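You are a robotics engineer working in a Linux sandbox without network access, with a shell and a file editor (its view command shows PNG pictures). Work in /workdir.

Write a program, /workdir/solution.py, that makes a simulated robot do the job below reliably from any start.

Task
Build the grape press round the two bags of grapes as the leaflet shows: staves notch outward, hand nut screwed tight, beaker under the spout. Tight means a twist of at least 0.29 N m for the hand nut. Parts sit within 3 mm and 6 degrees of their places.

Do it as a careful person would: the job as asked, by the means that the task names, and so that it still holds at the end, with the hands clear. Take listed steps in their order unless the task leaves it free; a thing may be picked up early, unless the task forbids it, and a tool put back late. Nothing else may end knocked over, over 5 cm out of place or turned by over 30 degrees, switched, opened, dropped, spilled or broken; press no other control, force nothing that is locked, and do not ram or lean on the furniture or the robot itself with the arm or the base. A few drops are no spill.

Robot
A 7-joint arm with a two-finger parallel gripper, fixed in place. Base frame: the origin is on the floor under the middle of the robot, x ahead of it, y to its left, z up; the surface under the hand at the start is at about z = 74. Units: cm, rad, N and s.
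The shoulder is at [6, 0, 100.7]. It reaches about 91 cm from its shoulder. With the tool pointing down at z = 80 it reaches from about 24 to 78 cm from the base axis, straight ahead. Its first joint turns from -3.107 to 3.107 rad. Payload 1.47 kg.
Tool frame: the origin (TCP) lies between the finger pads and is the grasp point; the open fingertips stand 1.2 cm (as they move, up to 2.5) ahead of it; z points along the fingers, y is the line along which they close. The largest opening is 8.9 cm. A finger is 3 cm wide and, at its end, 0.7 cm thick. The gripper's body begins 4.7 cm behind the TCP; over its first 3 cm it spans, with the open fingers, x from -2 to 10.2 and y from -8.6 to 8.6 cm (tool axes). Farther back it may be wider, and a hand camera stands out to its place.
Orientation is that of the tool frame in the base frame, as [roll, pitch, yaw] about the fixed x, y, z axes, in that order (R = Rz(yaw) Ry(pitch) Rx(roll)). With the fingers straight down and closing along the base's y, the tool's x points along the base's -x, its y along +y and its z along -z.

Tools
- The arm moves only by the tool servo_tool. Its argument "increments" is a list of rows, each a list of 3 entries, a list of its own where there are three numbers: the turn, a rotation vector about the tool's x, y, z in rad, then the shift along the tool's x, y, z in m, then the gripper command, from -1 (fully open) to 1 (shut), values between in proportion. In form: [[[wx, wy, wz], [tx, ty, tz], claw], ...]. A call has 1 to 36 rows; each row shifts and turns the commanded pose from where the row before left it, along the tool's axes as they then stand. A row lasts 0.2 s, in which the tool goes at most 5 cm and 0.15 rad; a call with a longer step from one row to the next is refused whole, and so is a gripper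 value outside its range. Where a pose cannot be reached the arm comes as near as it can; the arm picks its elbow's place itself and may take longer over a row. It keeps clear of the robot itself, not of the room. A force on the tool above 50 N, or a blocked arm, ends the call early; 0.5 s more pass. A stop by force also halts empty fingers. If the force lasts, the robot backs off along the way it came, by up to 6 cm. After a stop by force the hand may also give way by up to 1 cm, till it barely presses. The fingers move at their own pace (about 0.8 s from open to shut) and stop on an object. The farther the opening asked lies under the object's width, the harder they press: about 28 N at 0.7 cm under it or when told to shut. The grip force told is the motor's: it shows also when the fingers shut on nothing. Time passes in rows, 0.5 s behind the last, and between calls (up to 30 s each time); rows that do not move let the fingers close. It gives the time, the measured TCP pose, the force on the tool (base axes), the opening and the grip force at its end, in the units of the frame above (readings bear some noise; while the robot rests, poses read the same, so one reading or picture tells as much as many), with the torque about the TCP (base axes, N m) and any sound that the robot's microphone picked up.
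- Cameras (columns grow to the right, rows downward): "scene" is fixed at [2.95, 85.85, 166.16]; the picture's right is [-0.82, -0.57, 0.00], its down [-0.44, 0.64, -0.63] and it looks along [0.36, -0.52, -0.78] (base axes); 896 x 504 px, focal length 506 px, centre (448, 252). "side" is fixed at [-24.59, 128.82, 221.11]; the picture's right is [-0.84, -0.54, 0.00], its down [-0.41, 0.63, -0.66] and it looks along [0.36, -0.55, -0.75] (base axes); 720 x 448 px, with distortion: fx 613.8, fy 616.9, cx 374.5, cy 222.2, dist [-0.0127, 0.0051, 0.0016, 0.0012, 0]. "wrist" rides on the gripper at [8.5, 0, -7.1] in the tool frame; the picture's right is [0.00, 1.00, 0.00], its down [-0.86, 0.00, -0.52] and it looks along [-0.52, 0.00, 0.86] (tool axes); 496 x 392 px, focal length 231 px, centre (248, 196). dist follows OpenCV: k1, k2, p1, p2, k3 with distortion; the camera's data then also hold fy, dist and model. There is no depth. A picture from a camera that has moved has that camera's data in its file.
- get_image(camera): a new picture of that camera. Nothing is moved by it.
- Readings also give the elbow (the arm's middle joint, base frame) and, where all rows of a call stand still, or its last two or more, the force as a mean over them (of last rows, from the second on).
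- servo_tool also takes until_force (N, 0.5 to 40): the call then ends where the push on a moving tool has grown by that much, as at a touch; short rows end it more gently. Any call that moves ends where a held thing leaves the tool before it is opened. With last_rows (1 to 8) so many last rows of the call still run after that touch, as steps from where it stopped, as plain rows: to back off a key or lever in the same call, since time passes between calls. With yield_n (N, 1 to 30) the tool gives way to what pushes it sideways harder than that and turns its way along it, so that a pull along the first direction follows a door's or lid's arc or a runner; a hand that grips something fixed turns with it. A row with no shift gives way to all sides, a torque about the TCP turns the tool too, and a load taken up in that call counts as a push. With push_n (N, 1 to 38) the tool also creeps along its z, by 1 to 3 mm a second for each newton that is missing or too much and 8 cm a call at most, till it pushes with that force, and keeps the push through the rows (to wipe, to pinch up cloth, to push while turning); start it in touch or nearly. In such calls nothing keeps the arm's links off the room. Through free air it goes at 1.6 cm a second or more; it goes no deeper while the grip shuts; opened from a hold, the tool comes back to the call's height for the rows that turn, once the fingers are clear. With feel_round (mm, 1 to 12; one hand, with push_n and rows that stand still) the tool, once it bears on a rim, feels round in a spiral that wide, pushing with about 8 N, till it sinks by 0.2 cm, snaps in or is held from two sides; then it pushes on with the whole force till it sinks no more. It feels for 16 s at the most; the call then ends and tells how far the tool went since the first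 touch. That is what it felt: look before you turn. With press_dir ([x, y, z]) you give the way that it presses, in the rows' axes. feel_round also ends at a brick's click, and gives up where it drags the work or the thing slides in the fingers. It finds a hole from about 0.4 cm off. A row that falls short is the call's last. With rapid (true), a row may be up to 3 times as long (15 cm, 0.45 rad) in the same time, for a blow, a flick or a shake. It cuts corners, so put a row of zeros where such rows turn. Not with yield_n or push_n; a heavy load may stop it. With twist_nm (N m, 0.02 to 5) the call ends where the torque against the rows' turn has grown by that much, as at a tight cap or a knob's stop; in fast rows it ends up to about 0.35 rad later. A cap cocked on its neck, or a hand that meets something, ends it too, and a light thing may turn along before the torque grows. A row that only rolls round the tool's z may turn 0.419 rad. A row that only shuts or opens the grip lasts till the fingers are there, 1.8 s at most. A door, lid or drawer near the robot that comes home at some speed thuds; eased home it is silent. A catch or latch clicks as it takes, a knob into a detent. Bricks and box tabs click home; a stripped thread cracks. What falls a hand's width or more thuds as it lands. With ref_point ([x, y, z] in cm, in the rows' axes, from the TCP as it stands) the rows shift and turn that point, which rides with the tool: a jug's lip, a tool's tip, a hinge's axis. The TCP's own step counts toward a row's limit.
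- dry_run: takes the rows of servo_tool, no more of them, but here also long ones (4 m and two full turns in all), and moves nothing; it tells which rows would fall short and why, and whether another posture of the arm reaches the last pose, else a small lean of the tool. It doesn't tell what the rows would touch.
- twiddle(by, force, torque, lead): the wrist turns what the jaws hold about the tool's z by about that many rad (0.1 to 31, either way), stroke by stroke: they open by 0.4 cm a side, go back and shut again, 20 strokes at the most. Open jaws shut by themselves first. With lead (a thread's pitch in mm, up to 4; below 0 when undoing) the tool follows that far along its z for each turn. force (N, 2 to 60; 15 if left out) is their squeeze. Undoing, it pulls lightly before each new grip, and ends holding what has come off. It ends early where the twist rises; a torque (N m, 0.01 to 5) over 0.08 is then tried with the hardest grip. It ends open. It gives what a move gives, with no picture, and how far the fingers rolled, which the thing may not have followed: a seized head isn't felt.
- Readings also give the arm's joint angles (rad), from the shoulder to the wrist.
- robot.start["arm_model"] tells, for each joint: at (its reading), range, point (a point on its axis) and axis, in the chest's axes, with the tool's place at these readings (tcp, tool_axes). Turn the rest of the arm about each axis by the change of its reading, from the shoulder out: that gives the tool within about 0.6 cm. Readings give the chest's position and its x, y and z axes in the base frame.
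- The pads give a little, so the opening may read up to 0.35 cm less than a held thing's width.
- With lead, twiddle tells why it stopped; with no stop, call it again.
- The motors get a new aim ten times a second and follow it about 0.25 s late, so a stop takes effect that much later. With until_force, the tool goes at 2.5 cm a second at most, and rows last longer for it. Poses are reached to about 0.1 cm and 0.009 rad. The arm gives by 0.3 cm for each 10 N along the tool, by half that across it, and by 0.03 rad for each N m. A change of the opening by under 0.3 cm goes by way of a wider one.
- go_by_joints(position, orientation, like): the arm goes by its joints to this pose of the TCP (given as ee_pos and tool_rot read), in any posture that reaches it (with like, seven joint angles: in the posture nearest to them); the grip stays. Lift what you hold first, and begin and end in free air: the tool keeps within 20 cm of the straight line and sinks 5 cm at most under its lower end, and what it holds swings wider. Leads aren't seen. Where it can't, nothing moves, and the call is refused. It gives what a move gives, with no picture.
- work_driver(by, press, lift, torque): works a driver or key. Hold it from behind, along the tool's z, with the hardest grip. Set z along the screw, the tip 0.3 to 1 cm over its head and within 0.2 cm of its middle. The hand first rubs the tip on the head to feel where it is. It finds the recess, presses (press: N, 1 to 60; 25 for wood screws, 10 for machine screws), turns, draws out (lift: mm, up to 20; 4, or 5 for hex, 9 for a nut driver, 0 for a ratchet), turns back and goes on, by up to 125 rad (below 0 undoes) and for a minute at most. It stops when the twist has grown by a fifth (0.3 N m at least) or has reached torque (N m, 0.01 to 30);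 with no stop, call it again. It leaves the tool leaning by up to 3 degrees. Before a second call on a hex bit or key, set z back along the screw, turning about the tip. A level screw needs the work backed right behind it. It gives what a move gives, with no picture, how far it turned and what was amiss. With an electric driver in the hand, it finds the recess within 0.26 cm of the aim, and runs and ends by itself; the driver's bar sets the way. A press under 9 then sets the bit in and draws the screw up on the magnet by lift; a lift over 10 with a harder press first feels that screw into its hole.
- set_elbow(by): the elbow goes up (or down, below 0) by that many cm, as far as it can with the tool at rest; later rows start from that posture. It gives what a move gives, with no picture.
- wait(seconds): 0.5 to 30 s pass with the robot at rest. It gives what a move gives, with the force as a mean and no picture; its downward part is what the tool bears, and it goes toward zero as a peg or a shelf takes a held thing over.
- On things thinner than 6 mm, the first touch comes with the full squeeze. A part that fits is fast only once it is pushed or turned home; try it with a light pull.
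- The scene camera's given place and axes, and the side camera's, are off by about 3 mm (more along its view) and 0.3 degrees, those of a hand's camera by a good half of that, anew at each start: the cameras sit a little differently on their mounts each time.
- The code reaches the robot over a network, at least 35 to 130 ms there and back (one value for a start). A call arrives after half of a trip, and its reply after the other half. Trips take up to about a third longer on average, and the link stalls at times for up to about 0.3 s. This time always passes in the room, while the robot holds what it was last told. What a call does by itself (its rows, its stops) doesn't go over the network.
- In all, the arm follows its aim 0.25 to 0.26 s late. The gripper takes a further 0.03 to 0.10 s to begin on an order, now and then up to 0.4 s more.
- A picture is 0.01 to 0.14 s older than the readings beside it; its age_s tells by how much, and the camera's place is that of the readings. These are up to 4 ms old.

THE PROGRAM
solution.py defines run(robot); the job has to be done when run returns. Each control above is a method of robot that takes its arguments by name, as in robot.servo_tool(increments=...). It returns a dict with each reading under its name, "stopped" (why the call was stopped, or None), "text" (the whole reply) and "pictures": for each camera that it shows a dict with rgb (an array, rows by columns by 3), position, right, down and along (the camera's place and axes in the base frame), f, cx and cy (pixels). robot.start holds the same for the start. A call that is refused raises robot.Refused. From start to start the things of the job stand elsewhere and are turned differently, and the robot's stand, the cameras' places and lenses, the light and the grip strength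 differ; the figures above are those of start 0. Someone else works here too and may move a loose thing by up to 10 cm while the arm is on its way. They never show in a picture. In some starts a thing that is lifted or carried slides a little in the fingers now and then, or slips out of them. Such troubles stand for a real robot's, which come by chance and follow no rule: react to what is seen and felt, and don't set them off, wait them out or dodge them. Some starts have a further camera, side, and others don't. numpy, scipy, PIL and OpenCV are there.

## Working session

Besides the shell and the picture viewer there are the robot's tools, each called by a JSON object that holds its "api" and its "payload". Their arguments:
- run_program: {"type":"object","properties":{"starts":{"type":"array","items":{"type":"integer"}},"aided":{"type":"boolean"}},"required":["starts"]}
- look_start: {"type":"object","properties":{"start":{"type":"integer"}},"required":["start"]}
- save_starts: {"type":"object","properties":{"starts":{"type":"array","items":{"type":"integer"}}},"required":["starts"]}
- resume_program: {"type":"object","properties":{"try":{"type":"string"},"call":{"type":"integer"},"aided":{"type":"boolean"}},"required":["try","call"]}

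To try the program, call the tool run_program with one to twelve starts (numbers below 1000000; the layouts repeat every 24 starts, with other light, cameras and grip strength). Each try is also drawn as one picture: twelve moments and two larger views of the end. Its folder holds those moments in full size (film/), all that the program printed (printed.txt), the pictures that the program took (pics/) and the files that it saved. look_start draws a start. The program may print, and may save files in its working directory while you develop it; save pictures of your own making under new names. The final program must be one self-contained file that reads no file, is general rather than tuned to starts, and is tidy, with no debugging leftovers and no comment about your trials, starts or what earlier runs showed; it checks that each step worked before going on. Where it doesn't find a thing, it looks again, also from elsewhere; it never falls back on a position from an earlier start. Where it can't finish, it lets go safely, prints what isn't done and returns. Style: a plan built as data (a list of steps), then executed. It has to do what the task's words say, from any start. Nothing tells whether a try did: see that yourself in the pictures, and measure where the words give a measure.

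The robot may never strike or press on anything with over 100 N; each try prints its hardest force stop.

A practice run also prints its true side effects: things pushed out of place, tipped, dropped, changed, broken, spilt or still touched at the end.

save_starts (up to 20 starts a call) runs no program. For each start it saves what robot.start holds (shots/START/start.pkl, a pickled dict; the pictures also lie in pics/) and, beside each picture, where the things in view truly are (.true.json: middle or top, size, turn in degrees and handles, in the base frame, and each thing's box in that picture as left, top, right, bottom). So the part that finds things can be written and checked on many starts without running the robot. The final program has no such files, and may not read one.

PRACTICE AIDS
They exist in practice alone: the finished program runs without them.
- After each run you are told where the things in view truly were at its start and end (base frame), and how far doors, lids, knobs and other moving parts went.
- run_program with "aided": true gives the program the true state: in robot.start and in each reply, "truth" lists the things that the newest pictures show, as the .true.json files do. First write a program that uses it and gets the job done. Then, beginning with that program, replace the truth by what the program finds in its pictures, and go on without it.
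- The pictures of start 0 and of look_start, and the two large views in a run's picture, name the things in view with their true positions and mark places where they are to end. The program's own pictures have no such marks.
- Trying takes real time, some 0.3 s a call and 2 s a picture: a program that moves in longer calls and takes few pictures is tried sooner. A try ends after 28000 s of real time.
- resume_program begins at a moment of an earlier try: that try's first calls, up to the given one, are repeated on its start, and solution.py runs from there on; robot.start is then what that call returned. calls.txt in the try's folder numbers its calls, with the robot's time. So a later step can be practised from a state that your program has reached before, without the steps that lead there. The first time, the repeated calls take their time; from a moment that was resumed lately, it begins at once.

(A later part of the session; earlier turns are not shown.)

```bash
cd /workdir/dev/src; cat g_job.py
```

```text
# ---------------------------------------------------------------- the plan

@dataclass(eq=False)
class Step:
    """Bring a part of a kind to a place on the press, along a way of offsets that ends there.

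    With a `twist` it is then screwed down till it takes that torque.
    """
    title: str
    kind: Kind
    place: np.ndarray
    way: tuple
    twist: float = 0.0
    seat: Seat = None
    part: Part = None
    attempts: int = 0


def spun(angle, way):
    return tuple(moved(turn(z=angle), way))


FLOOR = 7.2
PLAN = [
    Step("beaker under the spout", BEAKER, shift(11.35, 0, BOARD), ((2.6, 0, 8), (2.6, 0, 0.75), (0, 0, 0.75))),
    *(Step(f"bag {k + 1}", BAG, turn(z=k * pi) @ shift(0, 2.67, FLOOR),
           spun(k * pi, ((0, 1.5, 6), (0, 0, 4), (0, 0, 2.5)))) for k in range(2)),
    *(Step(f"stave {k + 1}", STAVE, turn(z=k * pi / 4) @ shift(0, -5.45, FLOOR),
           ((0, 0, 10.5), (0, 0, 2.5))) for k in range(8)),
    Step("hoop", HOOP, shift(z=FLOOR + 7.2), ((0, 0, 8), (0, 0, 2.6))),
    *(Step(f"half plate {k + 1}", PLATE, turn(z=k * pi) @ shift(0, 2.65, FLOOR + 5.8),
           spun(k * pi, ((0, 1.5, 6), (0, 0, 4.5), (0, 0, 3.9)))) for k in range(2)),
    *(Step(f"block {k + 1}", BLOCK, turn(z=k * pi) @ shift(1.82, 0, FLOOR + 8.4) @ ENDWISE,
           spun(k * pi, ((1, 0, 4.5), (0, 0, 3), (0, 0, 1.3)))) for k in range(2)),
    Step("disc", DISC, shift(z=FLOOR + 10.6), ((0, 0, 5.5), (0, 0, 3.7))),
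    Step("washer", WASHER, shift(z=FLOOR + 11.8), ((0, 0, 4.3), (0, 0, 2.5))),
    Step("hand nut", NUT, shift(z=FLOOR + 12.3), ((0, 0, 3.8), (0, 0, 2.75)), twist=0.42),
]

# ---------------------------------------------------------------- carrying the plan out

PITCH_MM = 1.75
SLIDES = np.array([shift(z=z) @ turn(y=a) for z, a in product(np.arange(0, 2.7, 0.1), np.arange(-0.81, 0.82, 0.03))])
PAD = np.array(list(product(np.linspace(-1.4, 1.4, 5), [0], (-0.2, -1))))
ASIDE = [(0, 0), (0, 0), (0.08, 0), (-0.08, 0), (0, 0.08), (0, -0.08), (0.18, 0), (-0.18, 0), (0.1, 0.12),
         (-0.1, -0.12), (0.32, 0), (-0.32, 0)]
FIXTURES = {RACK: (-28, -11), TRAY: (32, -3), LEAFLET: (0, 22)}
SURVEY = [(-32, -3, -0.8), (-32, -3, 0.8), (10, 0, 1.6), (38, 0, 2.3), (38, 0, -2.3), (10, 0, -1.6)]


class Worker:
    """Looks, grips and places.

    `load` holds the part in the fingers, with its pose in the tool frame; `trail` the poses that
    lead the hand out of a tight place; `lost` the kinds and last places of the missing parts.
    """

    def __init__(self, robot, plan):
        self.robot, self.arm, self.plan = robot, Arm(robot), plan
        self.mount = inv(self.arm.pose) @ camera_pose(robot.start["pictures"]["wrist"])
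        self.scene, self.load, self.width, self.trail = None, [], 0, []
        self.lost, self.searched, self.swing = [], True, 0

    # ---- looking

    def snap(self):
        picture = self.robot.get_image(camera="wrist")["pictures"]["wrist"]
        return View(picture, self.arm.pose @ self.mount, self.arm.hand())

    def look(self, target, distance, side, slant=0.4):
        """Takes a picture of a point from a free place that has it in sight."""
        for pose in viewpoints(self.arm, self.mount, target, distance, side, slant)[:150]:
            hand = self.arm.hand(pose)
            if self.scene is None:
                poses = [pose] if hand.lowest > TABLE + 24 else None
            elif hand.lowest > CRUISE and self.scene.clearance(hand, self.scene.bodies(), 3) > 2.5:
                poses = route(self.arm, self.scene, pose, self.load)
            else:
                poses = None
            if poses:
                self.follow(poses)
                return self.snap()
        if distance < 40:
            return self.look(target, distance + 10, side, slant / 2)
        raise Trouble("there is no place to look from")

    def sight_press(self):
        """A picture of the press's bowl, sought where the fixed camera sees red and then all around."""
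        self.arm.glide(shift(z=max(0, TABLE + 34 - self.arm.pose[2, 3])) @ self.arm.pose)
        picture = self.robot.start["pictures"]["scene"]
        place, area = red_patch(View(picture, camera_pose(picture)))
        around = [np.r_[circle(55, 1, side)[0], TABLE + 12] for side in (0, 0.6, -0.6, 1.2, -1.2)]
        for target in [place, *around] if area else around:
            view = self.look(target, 32, bearing(target - self.arm.shoulder) + 1.6)
            place, area = red_patch(view)
            if area > 60 and norm(place - target) > 10:
                view = self.look(place, 32, bearing(place - self.arm.shoulder) + 1.6)
            if area > 60:
                return view
        raise Trouble("the press is not to be seen")

    def find_press(self):
        """Finds the press, and with it how the hand camera sits."""
        view = self.sight_press()
        place = red_patch(view)[0]
        side = bearing(place - self.arm.shoulder)
        poses = scatter(lattice(place, 3, 0.75), [np.eye(4)], np.arange(48) * pi / 24)
        views = [view] + [self.look(place + [0, 0, 1.5], 27, side + a) for a in (2.6, 0.6, -0.8, -2.4)]
        poses = [fit(PRESS, pose, views, leeway=STANDING)
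                 for pose in search(PRESS, poses, views, 8, stray=(0.3, 0.3, 0, 0, 0, 0.05))]
        pose = max((pose @ turn(z=k * pi / 4) for pose in poses for k in range(8)),
                   key=lambda pose: support(PRESS, pose, views))
        pose = calibrate(PRESS, pose, views)
        if support(PRESS, pose, views) < 0.4:
            raise Trouble("the press does not show clearly")
        self.mount = inv(view.hand.pose) @ view.pose
        self.scene = Scene(pose)
        self.scene.find_fixture(LEAFLET, FIXTURES[LEAFLET], views)
        return views

    def survey(self):
        """Pictures of the whole bench, each time from other sides."""
        press, side = self.scene.press, bearing(self.scene.press[:, 0]) + self.swing
        self.swing += 1.0
        return [self.look(moved(press, [x, y, 1]), 37, side + swing) for x, y, swing in SURVEY]

    def take_stock(self):
        """Finds the press, what stands around it, and all parts."""
        views = self.find_press()
        for reach in (15, 22, 30):
            views += self.survey()
            for shape, side in FIXTURES.items():
                self.scene.find_fixture(shape, side, views, reach)
            if all(shape in self.scene.fixtures for shape in FIXTURES):
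                break
        else:
            self.scene = None
            raise Trouble("the rack, the tray or the leaflet is not to be seen")
        scene = self.scene
        for step in self.plan:
            step.seat = Seat(step.kind, scene.press @ step.place, np.array(step.way) @ scene.press[:3, :3].T)
            scene.seats.append(step.seat)
        scene.find_staves(views)
        self.lost = [(step.kind, None) for step in self.plan]
        for stave in scene.parts:
            self.lost.remove((stave.kind, None))
        self.spot_lost(views)

    def spot_lost(self, views, place=None):
        """Seeks the missing parts in some pictures, all over the bench or around a place."""
        spots = self.scene.spots()
        perches = spots[:0]
        if place is not None:
            off = norm((spots - place)[:, :2], axis=1)
            spots, perches = spots[off < 24], self.scene.perches(spots[off < 15])
        for part in self.scene.find_parts([kind for kind, _ in self.lost], spots, perches, views):
            _, last_place = self.lost.pop([kind for kind, _ in self.lost].index(part.kind))
            part.doubted = last_place is not None
        self.searched = not self.lost

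    def search_around(self, place, count):
        """Seeks the missing parts around a place, in so many pictures from all sides."""
        self.swing += 0.5
        height = 9 if norm((place - self.scene.press[:3, 3])[:2]) < 12 else 4
        views = [self.look(np.r_[place[:2], TABLE + height], 29, self.swing + k * 2 * pi / count, 0.85 - 0.45 * (k % 2))
                 for k in range(count)]
        self.spot_lost(views, place)
        self.review(views)

    def find_lost(self):
        """Seeks the missing parts where they were last seen, then all over the bench, then at the press."""
        for place in [place for _, place in self.lost if place is not None]:
            if self.lost:
                self.search_around(place, 6)
        if self.lost:
            self.spot_lost(self.survey())
        if self.lost:
            self.search_around(self.scene.press[:3, 3], 8)
        self.searched = True

    def lose(self, part, place):
        self.scene.parts.remove(part)
        self.lost.append((part.kind, place))
        self.searched = False

    def review(self, views):
        """Marks the parts that seem to have moved."""
        for part in self.scene.parts:
            part.doubted |= self.scene.stirred(part, views)

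    def inspect(self, part):
        """Looks at a part from two sides and notes where it is now."""
        scene = self.scene
        sides = bearing(part.middle - self.arm.shoulder) + np.arange(12) * pi / 6
        for slant in (0.62, 1.0):
            eyes = part.middle + 21 * np.c_[circle(np.sin(slant), 12, sides[0]), np.full(12, np.cos(slant))]
            merit = np.array([len(scene.in_sight(part, eye)) for eye in eyes]) - 2 * np.cos(2 * (sides - sides[0]))
            if np.sort(merit)[-3] > 12 or part.lowest > TABLE + FLOOR - 1:
                break
        pairs = merit + merit[:, None] - 30 * np.maximum(np.cos(sides - sides[:, None]), -0.3)
        views = [self.look(part.middle, 21, sides[k], slant) for k in divmod(pairs.argmax(), 12)]
        if scene.examine(part, views) < 0.32:
            scene.phantoms.append(part)
            self.lose(part, part.middle)
            raise Trouble(f"the {part.kind.name} is not where it was")
        self.review(views)
        part.doubted = False
        return views

    # ---- moving

    def expect(self, stopped):
        """Raises trouble if the load is gone or a move was stopped."""
        if self.load and self.arm.opening < max(self.width - 1, 0.3 * self.width):
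            place = (self.arm.before + self.arm.pose)[:3, 3] / 2
            self.lose(self.let_go(), place)
            raise Trouble("the part slipped out of the fingers")
        if stopped:
            raise Trouble(stopped.split(";")[0])

    def follow(self, poses):
        for pose in poses:
            self.expect(self.arm.jump(pose))

    def travel(self, pose):
        poses = route(self.arm, self.scene, pose, self.load)
        if not poses:
            raise Trouble("there is no free way")
        self.follow(poses)

    def creep(self, pose, force=6):
        self.expect(self.arm.glide(pose, 0.5, until_force=force))

    def enter(self, pose):
        """Creeps into a tight place and keeps the way back in mind."""
        self.trail.append(self.arm.aim)
        self.creep(pose)

    def withdraw(self):
        while self.trail:
            self.creep(self.trail[-1], 14)
            self.trail.pop()

    def recover(self):
        """Gets the hand clear and empty. A part that catches on the way out is left where it is."""
        try:
            self.withdraw()
        except Trouble:
            if self.load:
                self.let_go()
            elif self.trail:
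                self.trail.pop()
            raise
        if self.load:
            part = self.load[0]
            self.see_held(part)
            aside = elsewhere(self.arm, self.scene, part, None, self.width)
            if not aside:
                raise Trouble(f"there is no place to put the {part.kind.name} down")
            self.put(part, aside[0].seat, wary=False)

    # ---- handling

    def pick(self, part, start, grip, views):
        """Takes a last look at a part, grips it and lifts it."""
        arm, scene = self.arm, self.scene
        tool, pose, opening = start.hold(grip)
        in_part, self.width = inv(pose) @ tool, start.widths[grip]
        scene.shunned.append(tool)
        arm.grip(opening)
        self.travel(tool @ shift(z=-4.5))
        view, others = self.snap(), scene.bodies(part)
        pose, _ = scene.settle(part.kind, pose, views + [view], others, (2, 1.5))
        if len(scene.in_sight(part, view.eye)) > 12 and scene.trust(part.kind, pose, [view], others) < 0.17:
            raise Trouble(f"the {part.kind.name} has moved")
        part.doubted = True
        self.enter(pose @ in_part)
        arm.grip(0)
        if not max(self.width - 0.5, 0.1) < arm.opening < self.width + 0.35:
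            arm.grip(opening)
            raise Trouble(f"the fingers missed the {part.kind.name}")
        if part.kind is NUT and norm((part.middle - scene.press[:3, 3])[:2]) < 0.5:
            self.loosen(opening)
        scene.parts.remove(part)
        off = unscrew(shift(z=-1.5) @ inv(arm.pose) @ arm.aim @ shift(z=1.5))
        part.pose = shift(z=1.5) @ screw(off * [1, 0, 1, 0, 1, 0]) @ shift(z=-1.5) @ inv(in_part)
        self.load, part.gripped, part.tight = [part], part.pose, False
        self.trail = [shift(*offset) @ arm.aim for offset in start.seat.way]
        self.withdraw()
        scene.shunned.pop()
        for above in raised(arm, arm.aim, self.load, CRUISE):
            self.travel(above)
        self.see_held(part)

    def see_held(self, part):
        """Notes how a part sits in the fingers, where it may have slid or turned. Gives how sure that is."""
        view, others, tool = self.snap(), self.scene.bodies(), self.arm.pose
        pads = tool @ shift(z=1.5) @ turn(y=np.arctan2(-tool[2, 0], -tool[2, 2]))
        known = [tool @ part.pose, tool @ part.gripped]
        poses = np.vstack([pads @ SLIDES @ inv(pads) @ pose for pose in known])
        touched = moved(tool @ shift(z=fingertip(self.arm.opening)), PAD)
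        poses = poses[[part.shape.distance(moved(inv(pose), touched)).min() < 0.1 for pose in poses]]
        poses = [*known, *leaders(part.shape, poses, likeness(part.shape, poses, [view], 3), 8, 0.5)]
        poses = [fit(part.shape, pose, [view], (5, 3, 2, 1.5), others, (0.02, 0.02, 0.1, 0.01, 0.03, 0.01), pads)
                 for pose in poses]
        scores = np.array([support(part.shape, pose, [view], others) for pose in poses])
        scores[2:] *= [gap(Body(part.shape, pose), others) > -0.3 for pose in poses[2:]]
        changes = np.array([min(np.dot(apart(pose, old), [1, 5]) for old in known) for pose in poses])
        best = np.argmin(np.where(scores >= 0.72 * scores.max(), changes - 3 * scores, np.inf))
        part.pose = inv(tool) @ poses[best]
        return scores[best]

    def carry(self, part, seat, wary):
        """Brings a held part to the start of a seat's way. Gives the twin of the seat that its grip allows."""
        for _ in range(4):
            holds = Holds(self.arm, self.scene, part, seat, False, self.width)
            if shared_grip(holds, holds) is None:
                break
            tool, pose, _ = holds.hold(0)
            self.travel(shift(*seat.way[0]) @ tool)
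            sure = self.see_held(part) > 0.3
            if np.dot(apart(tool @ part.pose, pose), [1, 5]) < 0.3 if sure else not wary:
                return pose
        raise Trouble(f"the {part.kind.name} sits askew in the fingers")

    def lower(self, part, goal, height):
        """Lowers a held part from a height till it bears. While it catches at the rim, it tries a little aside."""
        arm = self.arm
        across = unit(arm.pose[:3, 1] * [1, 1, 0])
        for x, y in ASIDE:
            self.see_held(part)
            tool = shift(*(x * np.cross(across, [0, 0, 1]) + y * across)) @ goal @ inv(part.pose)
            if apart(tool, arm.aim)[1] > 0.2:
                break
            self.creep(shift(z=height - 0.1) @ tool, 10)
            self.trail.append(arm.aim)
            arm.glide(shift(z=-0.8) @ tool, 0.15, until_force=12 if part.kind is STAVE else 8)
            self.expect(None)
            if moved(arm.pose @ part.pose - goal, part.shape.middle)[2] < max(0.3, height - 1.5):
                return
            self.creep(self.trail.pop(), 15)
        raise Trouble(f"the {part.kind.name} does not go in")

    def tighten(self, twist):
        """Screws the nut between the fingers down. Tells if it took the twist."""
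        for _ in range(5):
            stopped = self.arm.call("twiddle", by=20, lead=PITCH_MM, torque=twist)
            self.arm.aim = self.arm.pose
            if stopped:
                return "torque asked" in stopped
        return False

    def loosen(self, opening):
        """Screws the nut between the fingers off the spindle."""
        for _ in range(4):
            self.arm.call("twiddle", by=-20, lead=-PITCH_MM, force=40, torque=0.8)
            self.arm.aim = self.arm.pose
            if self.arm.opening < self.width + 0.2:
                return
        self.arm.grip(opening)
        raise Trouble("the hand nut does not come off")

    def put(self, part, seat, twist=0.0, wary=True):
        """Sets a held part down in a seat, lets go and comes out again."""
        goal = self.carry(part, seat, wary)
        self.scene.shunned.append(goal @ inv(part.pose))
        for offset in seat.way[1:]:
            self.enter(shift(*offset) @ goal @ inv(part.pose))
        self.lower(part, goal, seat.way[-1, 2])
        self.scene.shunned.pop()
        part.tight = twist > 0 and self.tighten(twist)
        self.let_go()
        self.trail = [shift(*offset) @ self.arm.aim for offset in seat.way_out]
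        self.withdraw()

    def shove(self, part):
        """Pushes a part that cannot be gripped into the open."""
        first, last = stroke(self.arm, self.scene, part)
        self.arm.grip(0)
        self.travel(first @ shift(z=-4.5))
        self.enter(first)
        self.lose(part, part.middle)
        self.enter(last)
        self.withdraw()

    def let_go(self):
        part = self.load.pop()
        part.pose, part.doubted = self.arm.pose @ part.pose, True
        self.scene.parts.append(part)
        self.arm.grip(max(self.width + 0.3, self.arm.opening))
        return part

    # ---- steps

    def in_place(self, step):
        """Whether a step's part was last seen at its place."""
        if not self.scene or step.part not in self.scene.parts or (step.twist and not step.part.tight):
            return False
        pose = step.kind.nearest_twin(step.part.pose, step.seat.pose)
        return norm(step.part.middle - step.seat.middle) < 0.27 and apart(pose, step.seat.pose)[1] < 0.09

    def done(self, step):
        return self.in_place(step) and not step.part.doubted

    def loose_parts(self):
        placed = [step.part for step in self.plan if self.in_place(step)]
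        return [part for part in self.scene.parts if part not in placed]

    def holds(self, part, ignored=()):
        """The grips on a part where it is. From a seat it leaves by that seat's way."""
        seat = self.scene.seat_near(part)
        way = seat.way if seat else escape(self.scene, part, self.scene.bodies(part, *self.loose_parts()))
        return Holds(self.arm, self.scene, part, Seat(part.kind, part.pose, way), ignored=ignored)

    def clear_away(self, parts):
        """Moves the first of some parts that can be gripped to a free place, or else shoves one."""
        if not parts:
            raise Trouble("the hand has no room")
        for part in parts:
            views = self.inspect(part)
            start = self.holds(part)
            aside = shared_grip(start, start) is not None and elsewhere(self.arm, self.scene, part, start)
            if aside:
                self.pick(part, start, aside[1], views)
                return self.put(part, aside[0].seat, wary=False)
        return self.shove(parts[0])

    def neighbours(self, body, part, reach):
        """The other loose parts within reach of a body, the nearest first."""
        gaps = {other: gap(body, [other], reach) for other in self.loose_parts() if other is not part}
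        return sorted((other for other in gaps if gaps[other] < reach), key=gaps.get)

    def bring(self, step, views):
        """Brings a step's part to its place or nearer to that: onto a stopover, or by making room for it."""
        arm, scene, part = self.arm, self.scene, step.part
        end = Holds(arm, scene, part, step.seat, False)
        earlier = [other.part for other in self.plan[:self.plan.index(step) + 1]]
        in_way = [other for other in scene.parts if other not in earlier and any(
            gap(step.seat.shifted(offset), [other]) < 0.15 for offset in waypoints(step.seat.way))]
        if in_way:
            return self.clear_away(sorted(in_way, key=lambda other: -other.lowest))
        if shared_grip(end, end) is None:
            return self.clear_away(self.neighbours(step.seat, part, 8))
        start = self.holds(part)
        if shared_grip(start, start) is None:
            near = self.neighbours(part, part, 8)
            start = self.holds(part, near)
            return self.shove(part) if shared_grip(start, start) is None else self.clear_away(near)
        there, grip = end, shared_grip(start, end)
        if grip is None:
            there, grip = stopover(arm, scene, part, start, end) or elsewhere(arm, scene, part, start) or (None, None)
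        if grip is None:
            return self.clear_away(self.neighbours(part, part, 15))
        self.pick(part, start, grip, views)
        self.put(part, there.seat, step.twist if there is end else 0.0)

    def choose(self, step):
        """The part for a step: the nearest loose one of its kind."""
        loose = [part for part in self.loose_parts() if part.kind is step.kind]
        if not loose:
            self.searched = False
            raise Trouble(f"no {step.kind.name} is to be seen")
        return min(loose, key=lambda part: norm(part.middle - step.seat.middle))

    def attempt(self, step):
        """Looks at a step's part and, unless it is in place, works on it."""
        if self.scene is None:
            self.take_stock()
        self.recover()
        if self.lost and not self.searched:
            self.find_lost()
        if step.part not in self.scene.parts:
            step.part = self.choose(step)
        for part in self.loose_parts():
            if part.doubted and part is not step.part:
                self.inspect(part)
        views = self.inspect(step.part)
        if not self.in_place(step):
            self.bring(step, views)

    def build(self):
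        """Works at the first step that is not done, till none is left or one keeps failing."""
        while step := next((step for step in self.plan if not self.done(step)), None):
            step.attempts += 1
            if step.attempts > 22:
                return
            try:
                self.attempt(step)
            except Trouble as trouble:
                print(f"{step.title}: {trouble}")

    def leave(self):
        """Lets go of whatever is still held and lifts the hand clear."""
        for _ in range(4):
            try:
                self.recover()
                break
            except Trouble as trouble:
                print(f"leaving: {trouble}")
        if self.load:
            self.arm.glide(shift(z=TABLE - self.arm.aim[2, 3]) @ self.arm.aim, 0.5, until_force=4)
            self.let_go()
        self.arm.glide(shift(z=max(0, TABLE + 30 - self.arm.aim[2, 3])) @ self.arm.aim, until_force=15)


def run(robot):
    worker = Worker(robot, [copy(step) for step in PLAN])
    worker.build()
    worker.leave()
    undone = [step.title for step in worker.plan if not worker.done(step)]
    print("Not done: " + ", ".join(undone) if undone else "The press is built and the hand nut is tight.")
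```

```bash
cd /workdir/dev; cat debug.py drop.py bags.py mk.sh sm.sh lg.sh ed.py mkr.py
```

```text
# ======== development harness
import pickle, time, traceback
np.set_printoptions(precision=2, suppress=True, linewidth=200)
LOG=[]; W=[None]; NC=[0]
def fmt(T):
    w=W[0]
    if w and w.scene: T=inv(w.scene.press)@T
    return "[%.2f %.2f %.2f] u%.0f,%.0f%s y%.1f"%(*T[:3,3],*T[:2,2]*1000,'' if T[2,2]>0 else 'v',np.degrees(bearing(T[:,0])))
def wrapm(cls,name,after=None,before=None):
    if not hasattr(cls,name): return
    f=getattr(cls,name)
    def g(self,*a,**k):
        b=before(self,*a,**k) if before else None
        r=f(self,*a,**k)
        if after: after(self,r,b,*a,**k)
        return r
    setattr(cls,name,g)
def _snap(self,v,b):
    NC[0]+=1
    LOG.append(dict(lost=[(k.name,p) for k,p in self.lost],png=cv2.imencode('.png',v.rgb)[1],f=v.focal,c=v.centre+.5,cam=v.pose,tool=self.arm.pose,opening=self.arm.opening,fits=[],
        parts=[(p.kind.name,p.pose) for p in self.scene.parts] if self.scene else [],load=[(p.kind.name,p.pose) for p in self.load]))
    print(f"  #{NC[0]} PIC {len(LOG)-1}")
wrapm(Worker,'snap',_snap)
wrapm(Worker,'__init__',lambda self,r,b,*a:W.__setitem__(0,self))
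def _call(self,r,b,tool,**k):
    NC[0]+=1; rp=self.reply; k=dict(k); n=len(k.pop('increments',[])); [k.pop(x,0) for x in ('position','like','orientation')]
    ld=W[0].load if W[0] else []
    extra={x:rp[x] for x in rp if not x.startswith('stopped') and x not in ('time_s','ee_pos','tool_rot','ft_force','wrist_torque','opening','finger_force','joint angles','elbow','chest position','chest axes','stopped','text','pictures','truth','mean force',"joints allow a turn about the tool's z of")}
    print(f"  #{NC[0]} {tool[:5]}{n or ''} {' '.join(f'{a[0]}{b}' for a,b in k.items())} t{rp['time_s']:.0f} {'L' if ld else 'T'}{fmt(self.pose@ld[0].pose if ld else self.pose)} F{self.force} o{self.opening} {'STOP '+r.replace('the force on the tool changed by as much as was asked','touch').split('; the commanded')[0] if r else ''} {extra or ''}")
wrapm(Arm,'call',_call)
def _held(self,r,b,part,*a,**k):
    LOG[-1]['fits'].append((part.kind.name,self.arm.pose@part.pose))
    print(f"    held: change {unscrew(shift(z=-1.5)@part.pose@inv(b)@shift(z=1.5)).round(3).tolist()} {r} {fmt(self.arm.pose@part.pose)}")
wrapm(Worker,'see_held',_held,lambda self,part,*a,**k:part.pose)
def _exam(self,r,b,part,views):
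    for e in LOG[-len(views):]: e['fits'].append((part.kind.name,part.pose))
    print(f"    examine {part.kind.name}: {fmt(part.pose)} trust {r:.2f} lead {part.lead:.0f} moved {np.array(apart(b,part.pose))} each {np.array([self.trust(part.kind,part.pose,[v],self.bodies(part)) for v in views])}")
wrapm(Scene,'examine',_exam,lambda self,part,views:part.pose)
wrapm(Scene,'stirred',lambda self,r,b,part,views:r and print('    STIRRED',part.kind.name,fmt(part.pose)))
wrapm(Scene,'find_parts',lambda self,r,b,*a,**k:[print('    found',p.kind.name,fmt(p.pose),round(self.trust(p.kind,p.pose,a[3],self.bodies(p)),2)) for p in r])
wrapm(Scene,'find_staves',lambda self,r,b,*a,**k:print('    found staves',len(self.parts)))
wrapm(Worker,'pick',None,lambda self,part,start,g,v:print('    grip',part.kind.name,'w',start.widths[g],fmt(start.hold(g)[0]),'tip',moved(part.kind.grips[0][g],[0,0,fingertip(start.widths[g]-.3)]),'cost %.2f'%start.grip_cost[g],'way',start.seat.way.round(1).tolist()))
wrapm(Worker,'shove',None,lambda self,part:print('TEST shove',part.kind.name,fmt(part.pose)))
wrapm(Worker,'put',None,lambda self,part,end,*a,**k:print('    put',part.kind.name,fmt(end.pose)))
def _do(self,step,*a,**k):
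    print(f"== {step.title} /{step.attempts} (call {NC[0]}, cpu {time.process_time():.0f})")
    if self.scene and not self.load:
        STATES[NC[0]]=dict(mount=self.mount,press=self.scene.press,fix=[self.scene.fixtures[s].pose for s in FIXTURES],title=step.title,
        parts=[(p.kind.name,p.pose,[s.title for s in self.plan if s.part is p]) for p in self.scene.parts],flags=[(p.doubted,p.tight) for p in self.scene.parts],claw=self.arm.claw,aim=self.arm.aim,
        lost=[(k.name,p) for k,p in self.lost],searched=self.searched,trail=list(self.trail),shunned=list(self.scene.shunned),swing=self.swing)
STATES={}
wrapm(Worker,'attempt',None,_do)
_T=Trouble.__init__
def _tinit(self,*a): print('  !! Trouble',*a); _T(self,*a)
Trouble.__init__=_tinit
_run=run
RESUME=None
def resume(robot):
    import base64
    call,start,st=pickle.loads(base64.b64decode(RESUME)); NC[0]=call
    for k,v in start.items(): robot.start.setdefault(k,v)
    robot.start.setdefault('pictures',{})
    robot.start['pictures'].setdefault('wrist',dict(position=[0,0,0],right=[1,0,0],down=[0,1,0],along=[0,0,1]))
    KN={s.kind.name:s.kind for s in PLAN}; KN['plate']=PLATE
    def stock(self,*a):
        self.mount=st['mount']; self.scene=Scene(st['press']); self.arm.claw=st['claw']; self.arm.aim=st['aim']
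        for s,p in zip(FIXTURES,st['fix']): self.scene.fixtures[s]=Body(s,p)
        self.scene.find_staves([])
        for s in self.plan: s.seat=Seat(s.kind,st['press']@s.place,np.array(s.way)@st['press'][:3,:3].T);self.scene.seats.append(s.seat)
        for i,(k,p,titles) in enumerate(st['parts']):
            part=Part(KN[k],p); self.scene.parts.append(part)
            if 'flags' in st: part.doubted,part.tight=st['flags'][i]
            for s in self.plan:
                if s.title in titles: s.part=part
        if 'lost' in st:
            self.lost=[(KN[k],p) for k,p in st['lost']]; self.searched=st['searched']; self.trail=st['trail']; self.scene.shunned=st['shunned']; self.swing=st['swing']
    wrapm(Worker,'__init__',stock)
def run(robot):
    if RESUME: resume(robot)
    try: _run(robot)
    except Exception: print(traceback.format_exc())
    w=W[0]
    pickle.dump(dict(start={k:v for k,v in robot.start.items() if k in ('arm_model','chest position','chest axes')},log=LOG,mount=w.mount,states=STATES,press=w.scene and w.scene.press,fix=w.scene and [w.scene.fixtures[s].pose for s in FIXTURES if s in w.scene.fixtures]),open('log.pkl','wb'))
    print(f'cpu {time.process_time():.0f}'+' '*3000)

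# ---- harness: let parts go on purpose, to practise the recovery
RNG=[None]; PLANNED=[None]; DROPPED=set(); CUR=[None]; RATE={'stave':.3}; SPAN=[0,1.15]
wrapm(Worker,'attempt',None,lambda self,step:CUR.__setitem__(0,step.title))
def _carry(self,part,seat,*a):
    if RNG[0] is None: RNG[0]=np.random.default_rng(int(abs(self.mount[0,3])*1e6))
    r=RNG[0]
    if CUR[0] not in DROPPED and r.random()<RATE.get(part.kind.name,.5):
        tool=None
        h=Holds(self.arm,self.scene,part,seat,False,self.width)
        if shared_grip(h,h) is None: return
        poses=route(self.arm,self.scene,shift(*seat.way[0])@h.hold(0)[0],self.load)
        if not poses: return
        DROPPED.add(CUR[0])
        J=np.vstack([self.arm.joints,self.arm.solve(poses)[0]]);P=self.arm.forward(J)[0];L=np.r_[0,np.cumsum(norm(np.diff(P[:,:3,3],axis=0),axis=1)+.1)]
        u=min(r.uniform(*SPAN),1)*L[-1];k=min(np.searchsorted(L,u),len(L)-1)
        self.follow(poses[:k-1]+[self.arm.forward((J[k-1]+(J[k]-J[k-1])*(u-L[k-1])/(L[k]-L[k-1]))[None])[0][0]])
        print('TEST drop',part.kind.name,fmt(self.arm.pose@part.pose))
        self.arm.grip(self.width+.4);self.arm.grip(self.width+.4);self.arm.grip(0);self.expect(None)
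    DROPPED.add(CUR[0])
wrapm(Worker,'carry',None,_carry)

SPAN[:]=.2,.65
RATE.update({'bag':1,'beaker':0})
def _stop(self,step):
    if step.title=='stave 1': raise RuntimeError('TEST stop')
wrapm(Worker,'attempt',None,_stop)
cd /workdir/dev; cat src/*.py $@ > ../solution.py; python -c "compile(open('../solution.py').read(),'s','exec')"
# summary of runs: sh dev/sm.sh 018
for d in /workdir/runs/$1*; do echo "### $(basename $d)"; awk '/^== /{t=$0; sub(/^== /,"",t); sub(/, cpu.*/,")",t)} /!! Trouble|STIRRED|Traceback|Error|Not done|is built|^cpu|TEST/{s=$0; sub(/^ +/,"",s); sub(/ +$/,"",s); sub(/!! Trouble /,"",s); if (s==l) n++; else {if(n) print "     x" n+1; n=0; print "  " t ": " substr(s,1,150)}; l=s} /^    found/{if (t!~/^beaker.* \/1 /) print $0}' $d/printed.txt; done
# sh dev/lg.sh 019_start26 FROMCALL TOCALL [grep pattern]
awk -v a=$2 -v b=$3 '/^ +#[0-9]+ /{n=substr($1,2)+0} n>=a&&n<=b' /workdir/runs/$1/printed.txt | grep -v '^[a-z]' | grep -E "${4:-.}" | sed -E 's/^ +//; s/ t[0-9]+ / /; s/STOP stopped in row/r/; s/: touch//; s/ +/ /g; s/, cpu [0-9]+//' | awk '/PIC/{printf "p%s ",$3; next}{print}' | cut -c1-170
def ed(f,*pairs):
    p='/workdir/dev/src/'+f+'.py' if '.' not in f else '/workdir/dev/'+f;s=open(p).read()
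    for a,b in zip(pairs[::2],pairs[1::2]):
        if isinstance(a,tuple):
            i=s.index(a[0]);j=s.index(a[1],i+1) if a[1] else len(s);s=s[:i]+b+s[j:]
        else:
            assert s.count(a)==1,(s.count(a),a);s=s.replace(a,b)
    open(p,'w').write(s)
from lib import *
import base64,os
d=runlog(sys.argv[1]); call=int(sys.argv[2]) if sys.argv[2].isdigit() else [c for c,s in d['states'].items() if s['title']==sys.argv[2]][0]
os.system('sh mk.sh debug.py '+' '.join(sys.argv[3:]))
open('../solution.py','a').write('RESUME=%r\n'%base64.b64encode(pickle.dumps((call,d['start'],d['states'][call]))))
print('resume at call',call)
```

```bash
cd /workdir/dev; sh mk.sh debug.py drop.py bags.py; cat t6.py par.sh lib.py
```

```text
from lib import *
F=pickle.load(open('fix.pkl','rb'))
for s in map(int,sys.argv[1:]):
    d=survey(s);T=d['press'];V=d['V'];t=time.time();sc=Scene(T)
    for n,sh in (('rack',RACK),('tray',TRAY),('leaf',LEAFLET)): sc.fixtures[sh]=Body(sh,F[s][n])
    sc.find_staves(V);st=list(sc.parts)
    f=sc.find_parts([BEAKER,BAG,BAG,HOOP,PLATE,PLATE,BLOCK,BLOCK,DISC,WASHER,NUT],sc.spots(),np.zeros((0,3)),V)
    txt=f'{s} area {red_patch(V[0])[1]:.0f} sup {support(PRESS,T,V[:5]):.2f} st{len(st)} n{len(f)} '
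    for p in sorted(f,key=lambda p:p.kind.name):
        e=min([norm(p.middle-t['centre']) for t in truth(s%24) if NAME[t['name']]==p.kind.name]or[0]);tl=np.degrees(np.arccos(min(1,p.pose[2,2])))
        txt+=f'{p.kind.name.split()[-1][:2]}{sc.trust(p.kind,p.pose,V,sc.bodies(p))*100:.0f}'+(f'E{e:.1f}' if e>.25 else '')+(f't{tl:.0f}' if tl>.5 else '')+' '
    print(txt,round(time.time()-t),flush=True)
    pickle.dump([(p.kind.name,p.pose) for p in sc.parts],open(f'/tmp/parts{s}.pkl','wb'))
export OMP_NUM_THREADS=1 OPENBLAS_NUM_THREADS=1; python $1 $(seq 24 35) > /tmp/o1 2>&1 & python $1 $(seq 36 47) > /tmp/o2 2>&1; wait; cat /tmp/o1 /tmp/o2
from u import *
import time,sys
for _f in sorted(glob.glob('/workdir/dev/src/*.py')): exec(compile(open(_f).read(),_f,'exec'))
def draw(v,bodies,c=None,half=80,sc=4,col=(0,255,0),others=()):
    if half:
        c=v.project(moved(bodies[0][1],bodies[0][0].middle) if c is None else c); x0,y0=np.round(c-half).astype(int); size=(int(2*half*sc),)*2
    else: x0=y0=0; size=tuple(np.int32(v.size*sc))
    M=np.float32([[sc,0,-x0*sc],[0,sc,-y0*sc]]); im=cv2.warpAffine(v.rgb[:,:,::-1],M,size,flags=cv2.INTER_CUBIC)
    for s,T in bodies:
        for p in v.project(moved(T,s.points[v.visible(s,T,others)])): cv2.circle(im,tuple(np.int32((p-[x0,y0])*sc*16)),16 if sc>2 else 8,col,-1,cv2.LINE_AA,4)
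    return im
def survey(s):
    d=pickle.load(open(glob.glob(f'/workdir/runs/00[89]_start{s}/survey.pkl')[0],'rb'))
    d['V']=[View(p,T@d['mount'],Body(hand_shape(round(o,1)),T)) for p,T,o in d['log']]
    d['S']=View(d['scene'],camera_pose(d['scene']))
    return d
KINDS={k.name:k for k in (BEAKER,BAG,STAVE,HOOP,PLATE,BLOCK,DISC,WASHER,NUT)}
KINDS['plate']=PLATE
NAME={'juice beaker':'beaker','bag of grapes':'bag','half round plate':'half plate','press block':'block','basket stave':'stave','basket hoop':'hoop'}
def truepose(t):
    k=KINDS[NAME[t['name']]];return k,shift(*t['centre'])@turn(z=np.radians(t['yaw']))@shift(*-k.shape.middle)
def label(im,s): cv2.putText(im,str(s),(2,14),0,.45,(255,255,0)); return im
def rundir(r): return sorted(glob.glob(f'/workdir/runs/*_start{r}' if isinstance(r,int) else f'/workdir/runs/{r}*'))[-1]
def runlog(r):
    d=pickle.load(open(rundir(r)+'/log.pkl','rb'))
    d['fixb']=[Body(PRESS,d['press'])]+[Body(s,p) for s,p in zip(FIXTURES,d['fix'])]
    return d
def vw(d,i):
    e=d['log'][i];return View(dict(rgb=cv2.imdecode(e['png'],1),f=e['f'],cx=e['c'][0],cy=e['c'][1]),e['tool']@d['mount'],Body(hand_shape(round(e['opening'],1)),e['tool']))
def show(r,idx,half=0,sc=1,n=3,out='a',plain=False):
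    d=runlog(r);ims=[]
    for i in idx:
        e=d['log'][i];B=[(KINDS[k].shape,p) for k,p in e['fits'][-1:]];c=moved(B[0][1],B[0][0].middle) if B else moved(e['tool'],[0,0,3])
        ims.append(label(draw(vw(d,i),[] if plain else B,c=c,half=half,sc=sc),i))
    cv2.imwrite(f'/workdir/v/{out}.png',grid(ims,n))
from scipy.spatial import cKDTree
def mfit(make,par,sets,free=None,reaches=(3,2,2,1.5,1.5,1,1)):
    """sets: list of [pose,views,others,leeway]; shared params"""
    par=dict(par);free=free or list(par);m=len(free)
    for reach in reaches:
        s=make(**par);dP=[];f=lambda s:np.c_[s.points,np.abs(unit(s.spans))*2]
        for k in free:
            s2=make(**{**par,k:par[k]+0.003});d=s2.points[cKDTree(f(s2)).query(f(s))[1]]-s.points;t=unit(s.spans);d-=t*(d*t).sum(1)[:,None];d[norm(d,axis=1)>.03]=0;dP.append(d/.003)
        HH=np.eye(m)*30;gg=np.zeros(m);keep=[];E=[0,0]
        for S in sets:
            T,views,others,lee=S;H=np.diag(np.r_[1/np.square(lee),np.zeros(m)]);g=np.zeros(6+m)
            for v in views:
                c=v.visible(s,T,others)
                if not len(c):continue
                pts,found,nr,q,sh=match_edges(v,s,T,c,reach);Wp=moved(T,pts);e,sl=v.misfit(Wp,found,nr)
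                J=np.c_[slopes_in(T,Wp,sl),np.array([((d[c]@T[:3,:3].T)*sl).sum(1) for d in dP]).T]
                w=q*sh/(1+(e/(.5*reach))**2);H+=J.T@(J*w[:,None]);g+=J.T@(w*e);E[0]+=(w*e*e).sum();E[1]+=w.sum()
            K=H[6:,:6]@inv(H[:6,:6]);HH+=H[6:,6:]-K@H[:6,6:];gg+=g[6:]-K@g[:6];keep.append((H,g))
        d=-np.linalg.solve(HH,gg)
        for S,(H,g) in zip(sets,keep): S[0]=S[0]@screw(-np.linalg.solve(H[:6,:6],g[:6]+H[:6,6:]@d))
        for k,x in zip(free,d):par[k]+=x
    s=make(**par);print({k:round(float(v),3) for k,v in par.items()},'rms %.2f'%np.sqrt(E[0]/E[1]),'sup %.2f'%np.mean([support(s,S[0],S[1],S[2]) for S in sets]))
    return par
def scene_at(d,i):
    sc=Scene(d['press'])
    for s,p in zip(FIXTURES,d['fix']): sc.fixtures[s]=Body(s,p)
    sc.parts=[Part(KINDS[k],p) for k,p in d['log'][i]['parts']]
    return sc
def seats(w):
    sc=w.scene;keep=list(sc.parts);sc.find_staves([]);sc.parts=keep
    for s in w.plan: s.seat=Seat(s.kind,sc.press@s.place,np.array(s.way)@sc.press[:3,:3].T);sc.seats.append(s.seat)
def inspections(r):
    d=runlog(r);L=d['log']
    for i in range(12,len(L)):
        if L[i]['fits'] and L[i-1]['fits'] and not L[i]['load'] and L[i]['fits'][-1][1] is L[i-1]['fits'][-1][1]:
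            k,P=L[i]['fits'][-1];sc=scene_at(d,i);tp=min([p for p in sc.parts if p.kind is KINDS[k]],key=lambda p:norm(p.middle-moved(P,p.shape.middle)))
            yield d,i,sc,tp,P
```

{"api": "run_program", "payload": {"starts": [33,41,45,46], "aided": true}}

```text
start 33: the program ran to its end; ended at 966 s after 482 calls; force stops 0; side effects: none; picture: runs/021_start33/film.png
truly, at the start (base frame, cm): juice beaker middle [33.9, -36.1, 77.4], turned 0.0 degrees; bag of grapes middle [45.1, -27.8, 76.7], turned -39.0 degrees; half round plate middle [25.3, -20.9, 76.4], turned -128.0 degrees; press block middle [26.0, -10.6, 75.1], turned -161.0 degrees; bag of grapes middle [40.3, -49.4, 76.9], turned 136.0 degrees; half round plate middle [22.2, -40.6, 76.4], turned 0.0 degrees; press block middle [44.7, -39.8, 76.0], turned 141.0 degrees; basket stave middle [70.1, 24.1, 79.7], turned -141.0 degrees; basket stave middle [65.3, 20.2, 79.7], turned -141.0 degrees; basket stave middle [60.5, 16.3, 79.7], turned -141.0 degrees; basket stave middle [55.7, 12.4, 79.7], turned -141.0 degrees; basket stave middle [74.0, 19.3, 79.7], turned -141.0 degrees; basket stave middle [69.2, 15.4, 79.7], turned -141.0 degrees; basket stave middle [64.4, 11.5, 79.7], turned -141.0 degrees; basket stave middle [59.6, 7.6, 79.7], turned -141.0 degrees; basket hoop middle [71.1, -2.1, 75.9], turned 37.0 degrees
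truly, at the end (base frame, cm): juice beaker middle [44.5, -21.3, 77.5], turned -35.0 degrees; bag of grapes middle [50.6, -11.2, 84.1], turned 46.0 degrees; half round plate middle [25.3, -20.9, 76.4], turned -128.0 degrees; press block middle [26.0, -10.6, 75.1], turned -161.0 degrees; bag of grapes middle [54.5, -15.2, 84.1], turned -136.0 degrees; half round plate middle [22.2, -40.6, 76.4], turned 0.0 degrees; press block middle [38.1, -32.8, 76.2], turned 141.0 degrees; basket stave middle [70.1, 24.1, 79.7], turned -141.0 degrees; basket stave middle [65.3, 20.2, 79.7], turned -141.0 degrees; basket stave middle [60.5, 16.3, 79.7], turned -141.0 degrees; basket stave middle [55.7, 12.4, 79.7], turned -141.0 degrees; basket stave middle [74.0, 19.3, 79.7], turned -141.0 degrees; basket stave middle [69.2, 15.4, 79.7], turned -141.0 degrees; basket stave middle [64.4, 11.5, 79.7], turned -141.0 degrees; basket stave middle [59.6, 7.6, 79.7], turned -141.0 degrees; basket hoop middle [71.1, -2.1, 75.9], turned 37.0 degrees

start 41: the program ran to its end; ended at 966 s after 536 calls; force stops 0; side effects: none; picture: runs/021_start41/film.png
truly, at the start (base frame, cm): juice beaker middle [42.8, -23.7, 77.4], turned -52.0 degrees; bag of grapes middle [67.6, -4.7, 78.0], turned 98.0 degrees; half round plate middle [55.4, -31.4, 75.3], turned -170.0 degrees; press block middle [59.8, -11.7, 76.2], turned 164.0 degrees; bag of grapes middle [56.8, 1.0, 76.7], turned -167.0 degrees; half round plate middle [75.6, -12.6, 75.3], turned -89.0 degrees; press block middle [50.0, -5.9, 76.2], turned 90.0 degrees; basket stave middle [46.2, 58.5, 79.7], turned -102.0 degrees; basket stave middle [44.9, 52.5, 79.7], turned -102.0 degrees; basket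 stave middle [43.7, 46.4, 79.7], turned -102.0 degrees; basket stave middle [42.4, 40.3, 79.7], turned -102.0 degrees; basket stave middle [52.3, 57.3, 79.7], turned -102.0 degrees; basket stave middle [51.0, 51.2, 79.7], turned -102.0 degrees; basket stave middle [49.7, 45.1, 79.7], turned -102.0 degrees; basket stave middle [48.5, 39.1, 79.7], turned -102.0 degrees; basket hoop middle [64.7, 55.8, 75.9], turned 165.0 degrees
truly, at the end (base frame, cm): juice beaker middle [56.4, 6.4, 77.5], turned -96.0 degrees; bag of grapes middle [53.8, 17.8, 84.1], turned -88.0 degrees; half round plate middle [55.4, -31.4, 75.3], turned -170.0 degrees; press block middle [62.6, -13.5, 76.2], turned 163.0 degrees; bag of grapes middle [59.3, 17.8, 84.1], turned -92.0 degrees; half round plate middle [75.6, -12.6, 75.3], turned -89.0 degrees; press block middle [47.1, -4.5, 76.2], turned 41.0 degrees; basket stave middle [46.2, 58.5, 79.7], turned -102.0 degrees; basket stave middle [44.9, 52.5, 79.7], turned -102.0 degrees; basket stave middle [43.7, 46.4, 79.7], turned -102.0 degrees; basket stave middle [42.4, 40.3, 79.7], turned -102.0 degrees; basket stave middle [52.3, 57.3, 79.7], turned -102.0 degrees; basket stave middle [51.0, 51.2, 79.7], turned -102.0 degrees; basket stave middle [49.7, 45.1, 79.7], turned -102.0 degrees; basket stave middle [48.5, 39.1, 79.7], turned -102.0 degrees; basket hoop middle [64.7, 55.8, 75.9], turned 165.0 degrees

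start 45: the program ran to its end; ended at 455 s after 258 calls; force stops 0; side effects: none; picture: runs/021_start45/film.png
truly, at the start (base frame, cm): juice beaker middle [47.7, -28.4, 76.8], turned 168.0 degrees; bag of grapes middle [84.7, -13.6, 76.9], turned -73.0 degrees; half round plate middle [68.2, -6.9, 76.4], turned -90.0 degrees; press block middle [57.9, -3.4, 76.2], turned 103.0 degrees; bag of grapes middle [61.5, -31.4, 76.9], turned 162.0 degrees; half round plate middle [68.3, -19.3, 76.4], turned -90.0 degrees; press block middle [75.8, -20.2, 76.2], turned -142.0 degrees; basket stave middle [51.9, 55.2, 79.7], turned -91.0 degrees; basket stave middle [51.8, 49.0, 79.7], turned -91.0 degrees; basket stave middle [51.7, 42.8, 79.7], turned -91.0 degrees; basket stave middle [51.6, 36.6, 79.7], turned -91.0 degrees; basket stave middle [58.1, 55.1, 79.7], turned -91.0 degrees; basket stave middle [58.0, 48.9, 79.7], turned -91.0 degrees; basket stave middle [57.9, 42.7, 79.7], turned -91.0 degrees; basket stave middle [57.8, 36.5, 79.7], turned -91.0 degrees; basket hoop middle [73.1, 50.2, 75.9], turned -82.0 degrees
truly, at the end (base frame, cm): juice beaker middle [66.5, 6.5, 77.5], turned -162.0 degrees; bag of grapes middle [69.2, 17.9, 84.1], turned 89.0 degrees; half round plate middle [68.6, -7.0, 76.4], turned -93.0 degrees; press block middle [57.9, -3.4, 76.2], turned 103.0 degrees; bag of grapes middle [63.9, 17.9, 84.1], turned -89.0 degrees; half round plate middle [68.4, -19.3, 76.4], turned -90.0 degrees; press block middle [76.4, -20.7, 76.2], turned -152.0 degrees; basket stave middle [51.9, 55.2, 79.7], turned -91.0 degrees; basket stave middle [51.8, 49.0, 79.7], turned -91.0 degrees; basket stave middle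 [51.7, 42.8, 79.7], turned -91.0 degrees; basket stave middle [51.6, 36.6, 79.7], turned -91.0 degrees; basket stave middle [58.1, 55.1, 79.7], turned -91.0 degrees; basket stave middle [58.0, 48.9, 79.7], turned -91.0 degrees; basket stave middle [57.9, 42.7, 79.7], turned -91.0 degrees; basket stave middle [57.8, 36.5, 79.7], turned -91.0 degrees; basket hoop middle [73.1, 50.2, 75.9], turned -82.0 degrees

start 46: the program ran to its end; ended at 612 s after 356 calls; force stops 0; side effects: none; picture: runs/021_start46/film.png
truly, at the start (base frame, cm): juice beaker middle [28.8, -55.6, 77.4], turned -17.0 degrees; bag of grapes middle [28.9, -28.8, 78.0], turned -126.0 degrees; half round plate middle [32.9, -38.7, 76.4], turned -132.0 degrees; press block middle [31.9, -17.8, 75.1], turned 37.0 degrees; bag of grapes middle [13.0, -53.2, 77.1], turned -166.0 degrees; half round plate middle [24.6, -47.9, 76.4], turned -132.0 degrees; press block middle [43.3, -52.1, 75.1], turned 34.0 degrees; basket stave middle [65.8, 16.8, 79.7], turned -115.0 degrees; basket stave middle [63.1, 11.2, 79.7], turned -115.0 degrees; basket stave middle [60.4, 5.6, 79.7], turned -115.0 degrees; basket stave middle [57.8, 0.0, 79.7], turned -115.0 degrees; basket stave middle [71.4, 14.2, 79.7], turned -115.0 degrees; basket stave middle [68.7, 8.6, 79.7], turned -115.0 degrees; basket stave middle [66.0, 3.0, 79.7], turned -115.0 degrees; basket stave middle [63.4, -2.6, 79.7], turned -115.0 degrees; basket hoop middle [76.9, -4.0, 75.9], turned 46.0 degrees
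truly, at the end (base frame, cm): juice beaker middle [44.5, -28.4, 77.5], turned -72.0 degrees; bag of grapes middle [54.5, -22.3, 84.1], turned 45.0 degrees; half round plate middle [33.1, -39.4, 76.4], turned -135.0 degrees; press block middle [31.9, -17.8, 75.1], turned 37.0 degrees; bag of grapes middle [50.6, -18.4, 84.1], turned 47.0 degrees; half round plate middle [24.6, -47.9, 76.4], turned -132.0 degrees; press block middle [43.3, -52.1, 75.1], turned 34.0 degrees; basket stave middle [65.8, 16.8, 79.7], turned -115.0 degrees; basket stave middle [63.1, 11.2, 79.7], turned -115.0 degrees; basket stave middle [60.4, 5.6, 79.7], turned -115.0 degrees; basket stave middle [57.8, 0.0, 79.7], turned -115.0 degrees; basket stave middle [71.4, 14.2, 79.7], turned -115.0 degrees; basket stave middle [68.7, 8.6, 79.7], turned -115.0 degrees; basket stave middle [66.0, 3.0, 79.7], turned -115.0 degrees; basket stave middle [63.4, -2.6, 79.7], turned -115.0 degrees; basket hoop middle [76.9, -4.0, 75.9], turned 46.0 degrees
```

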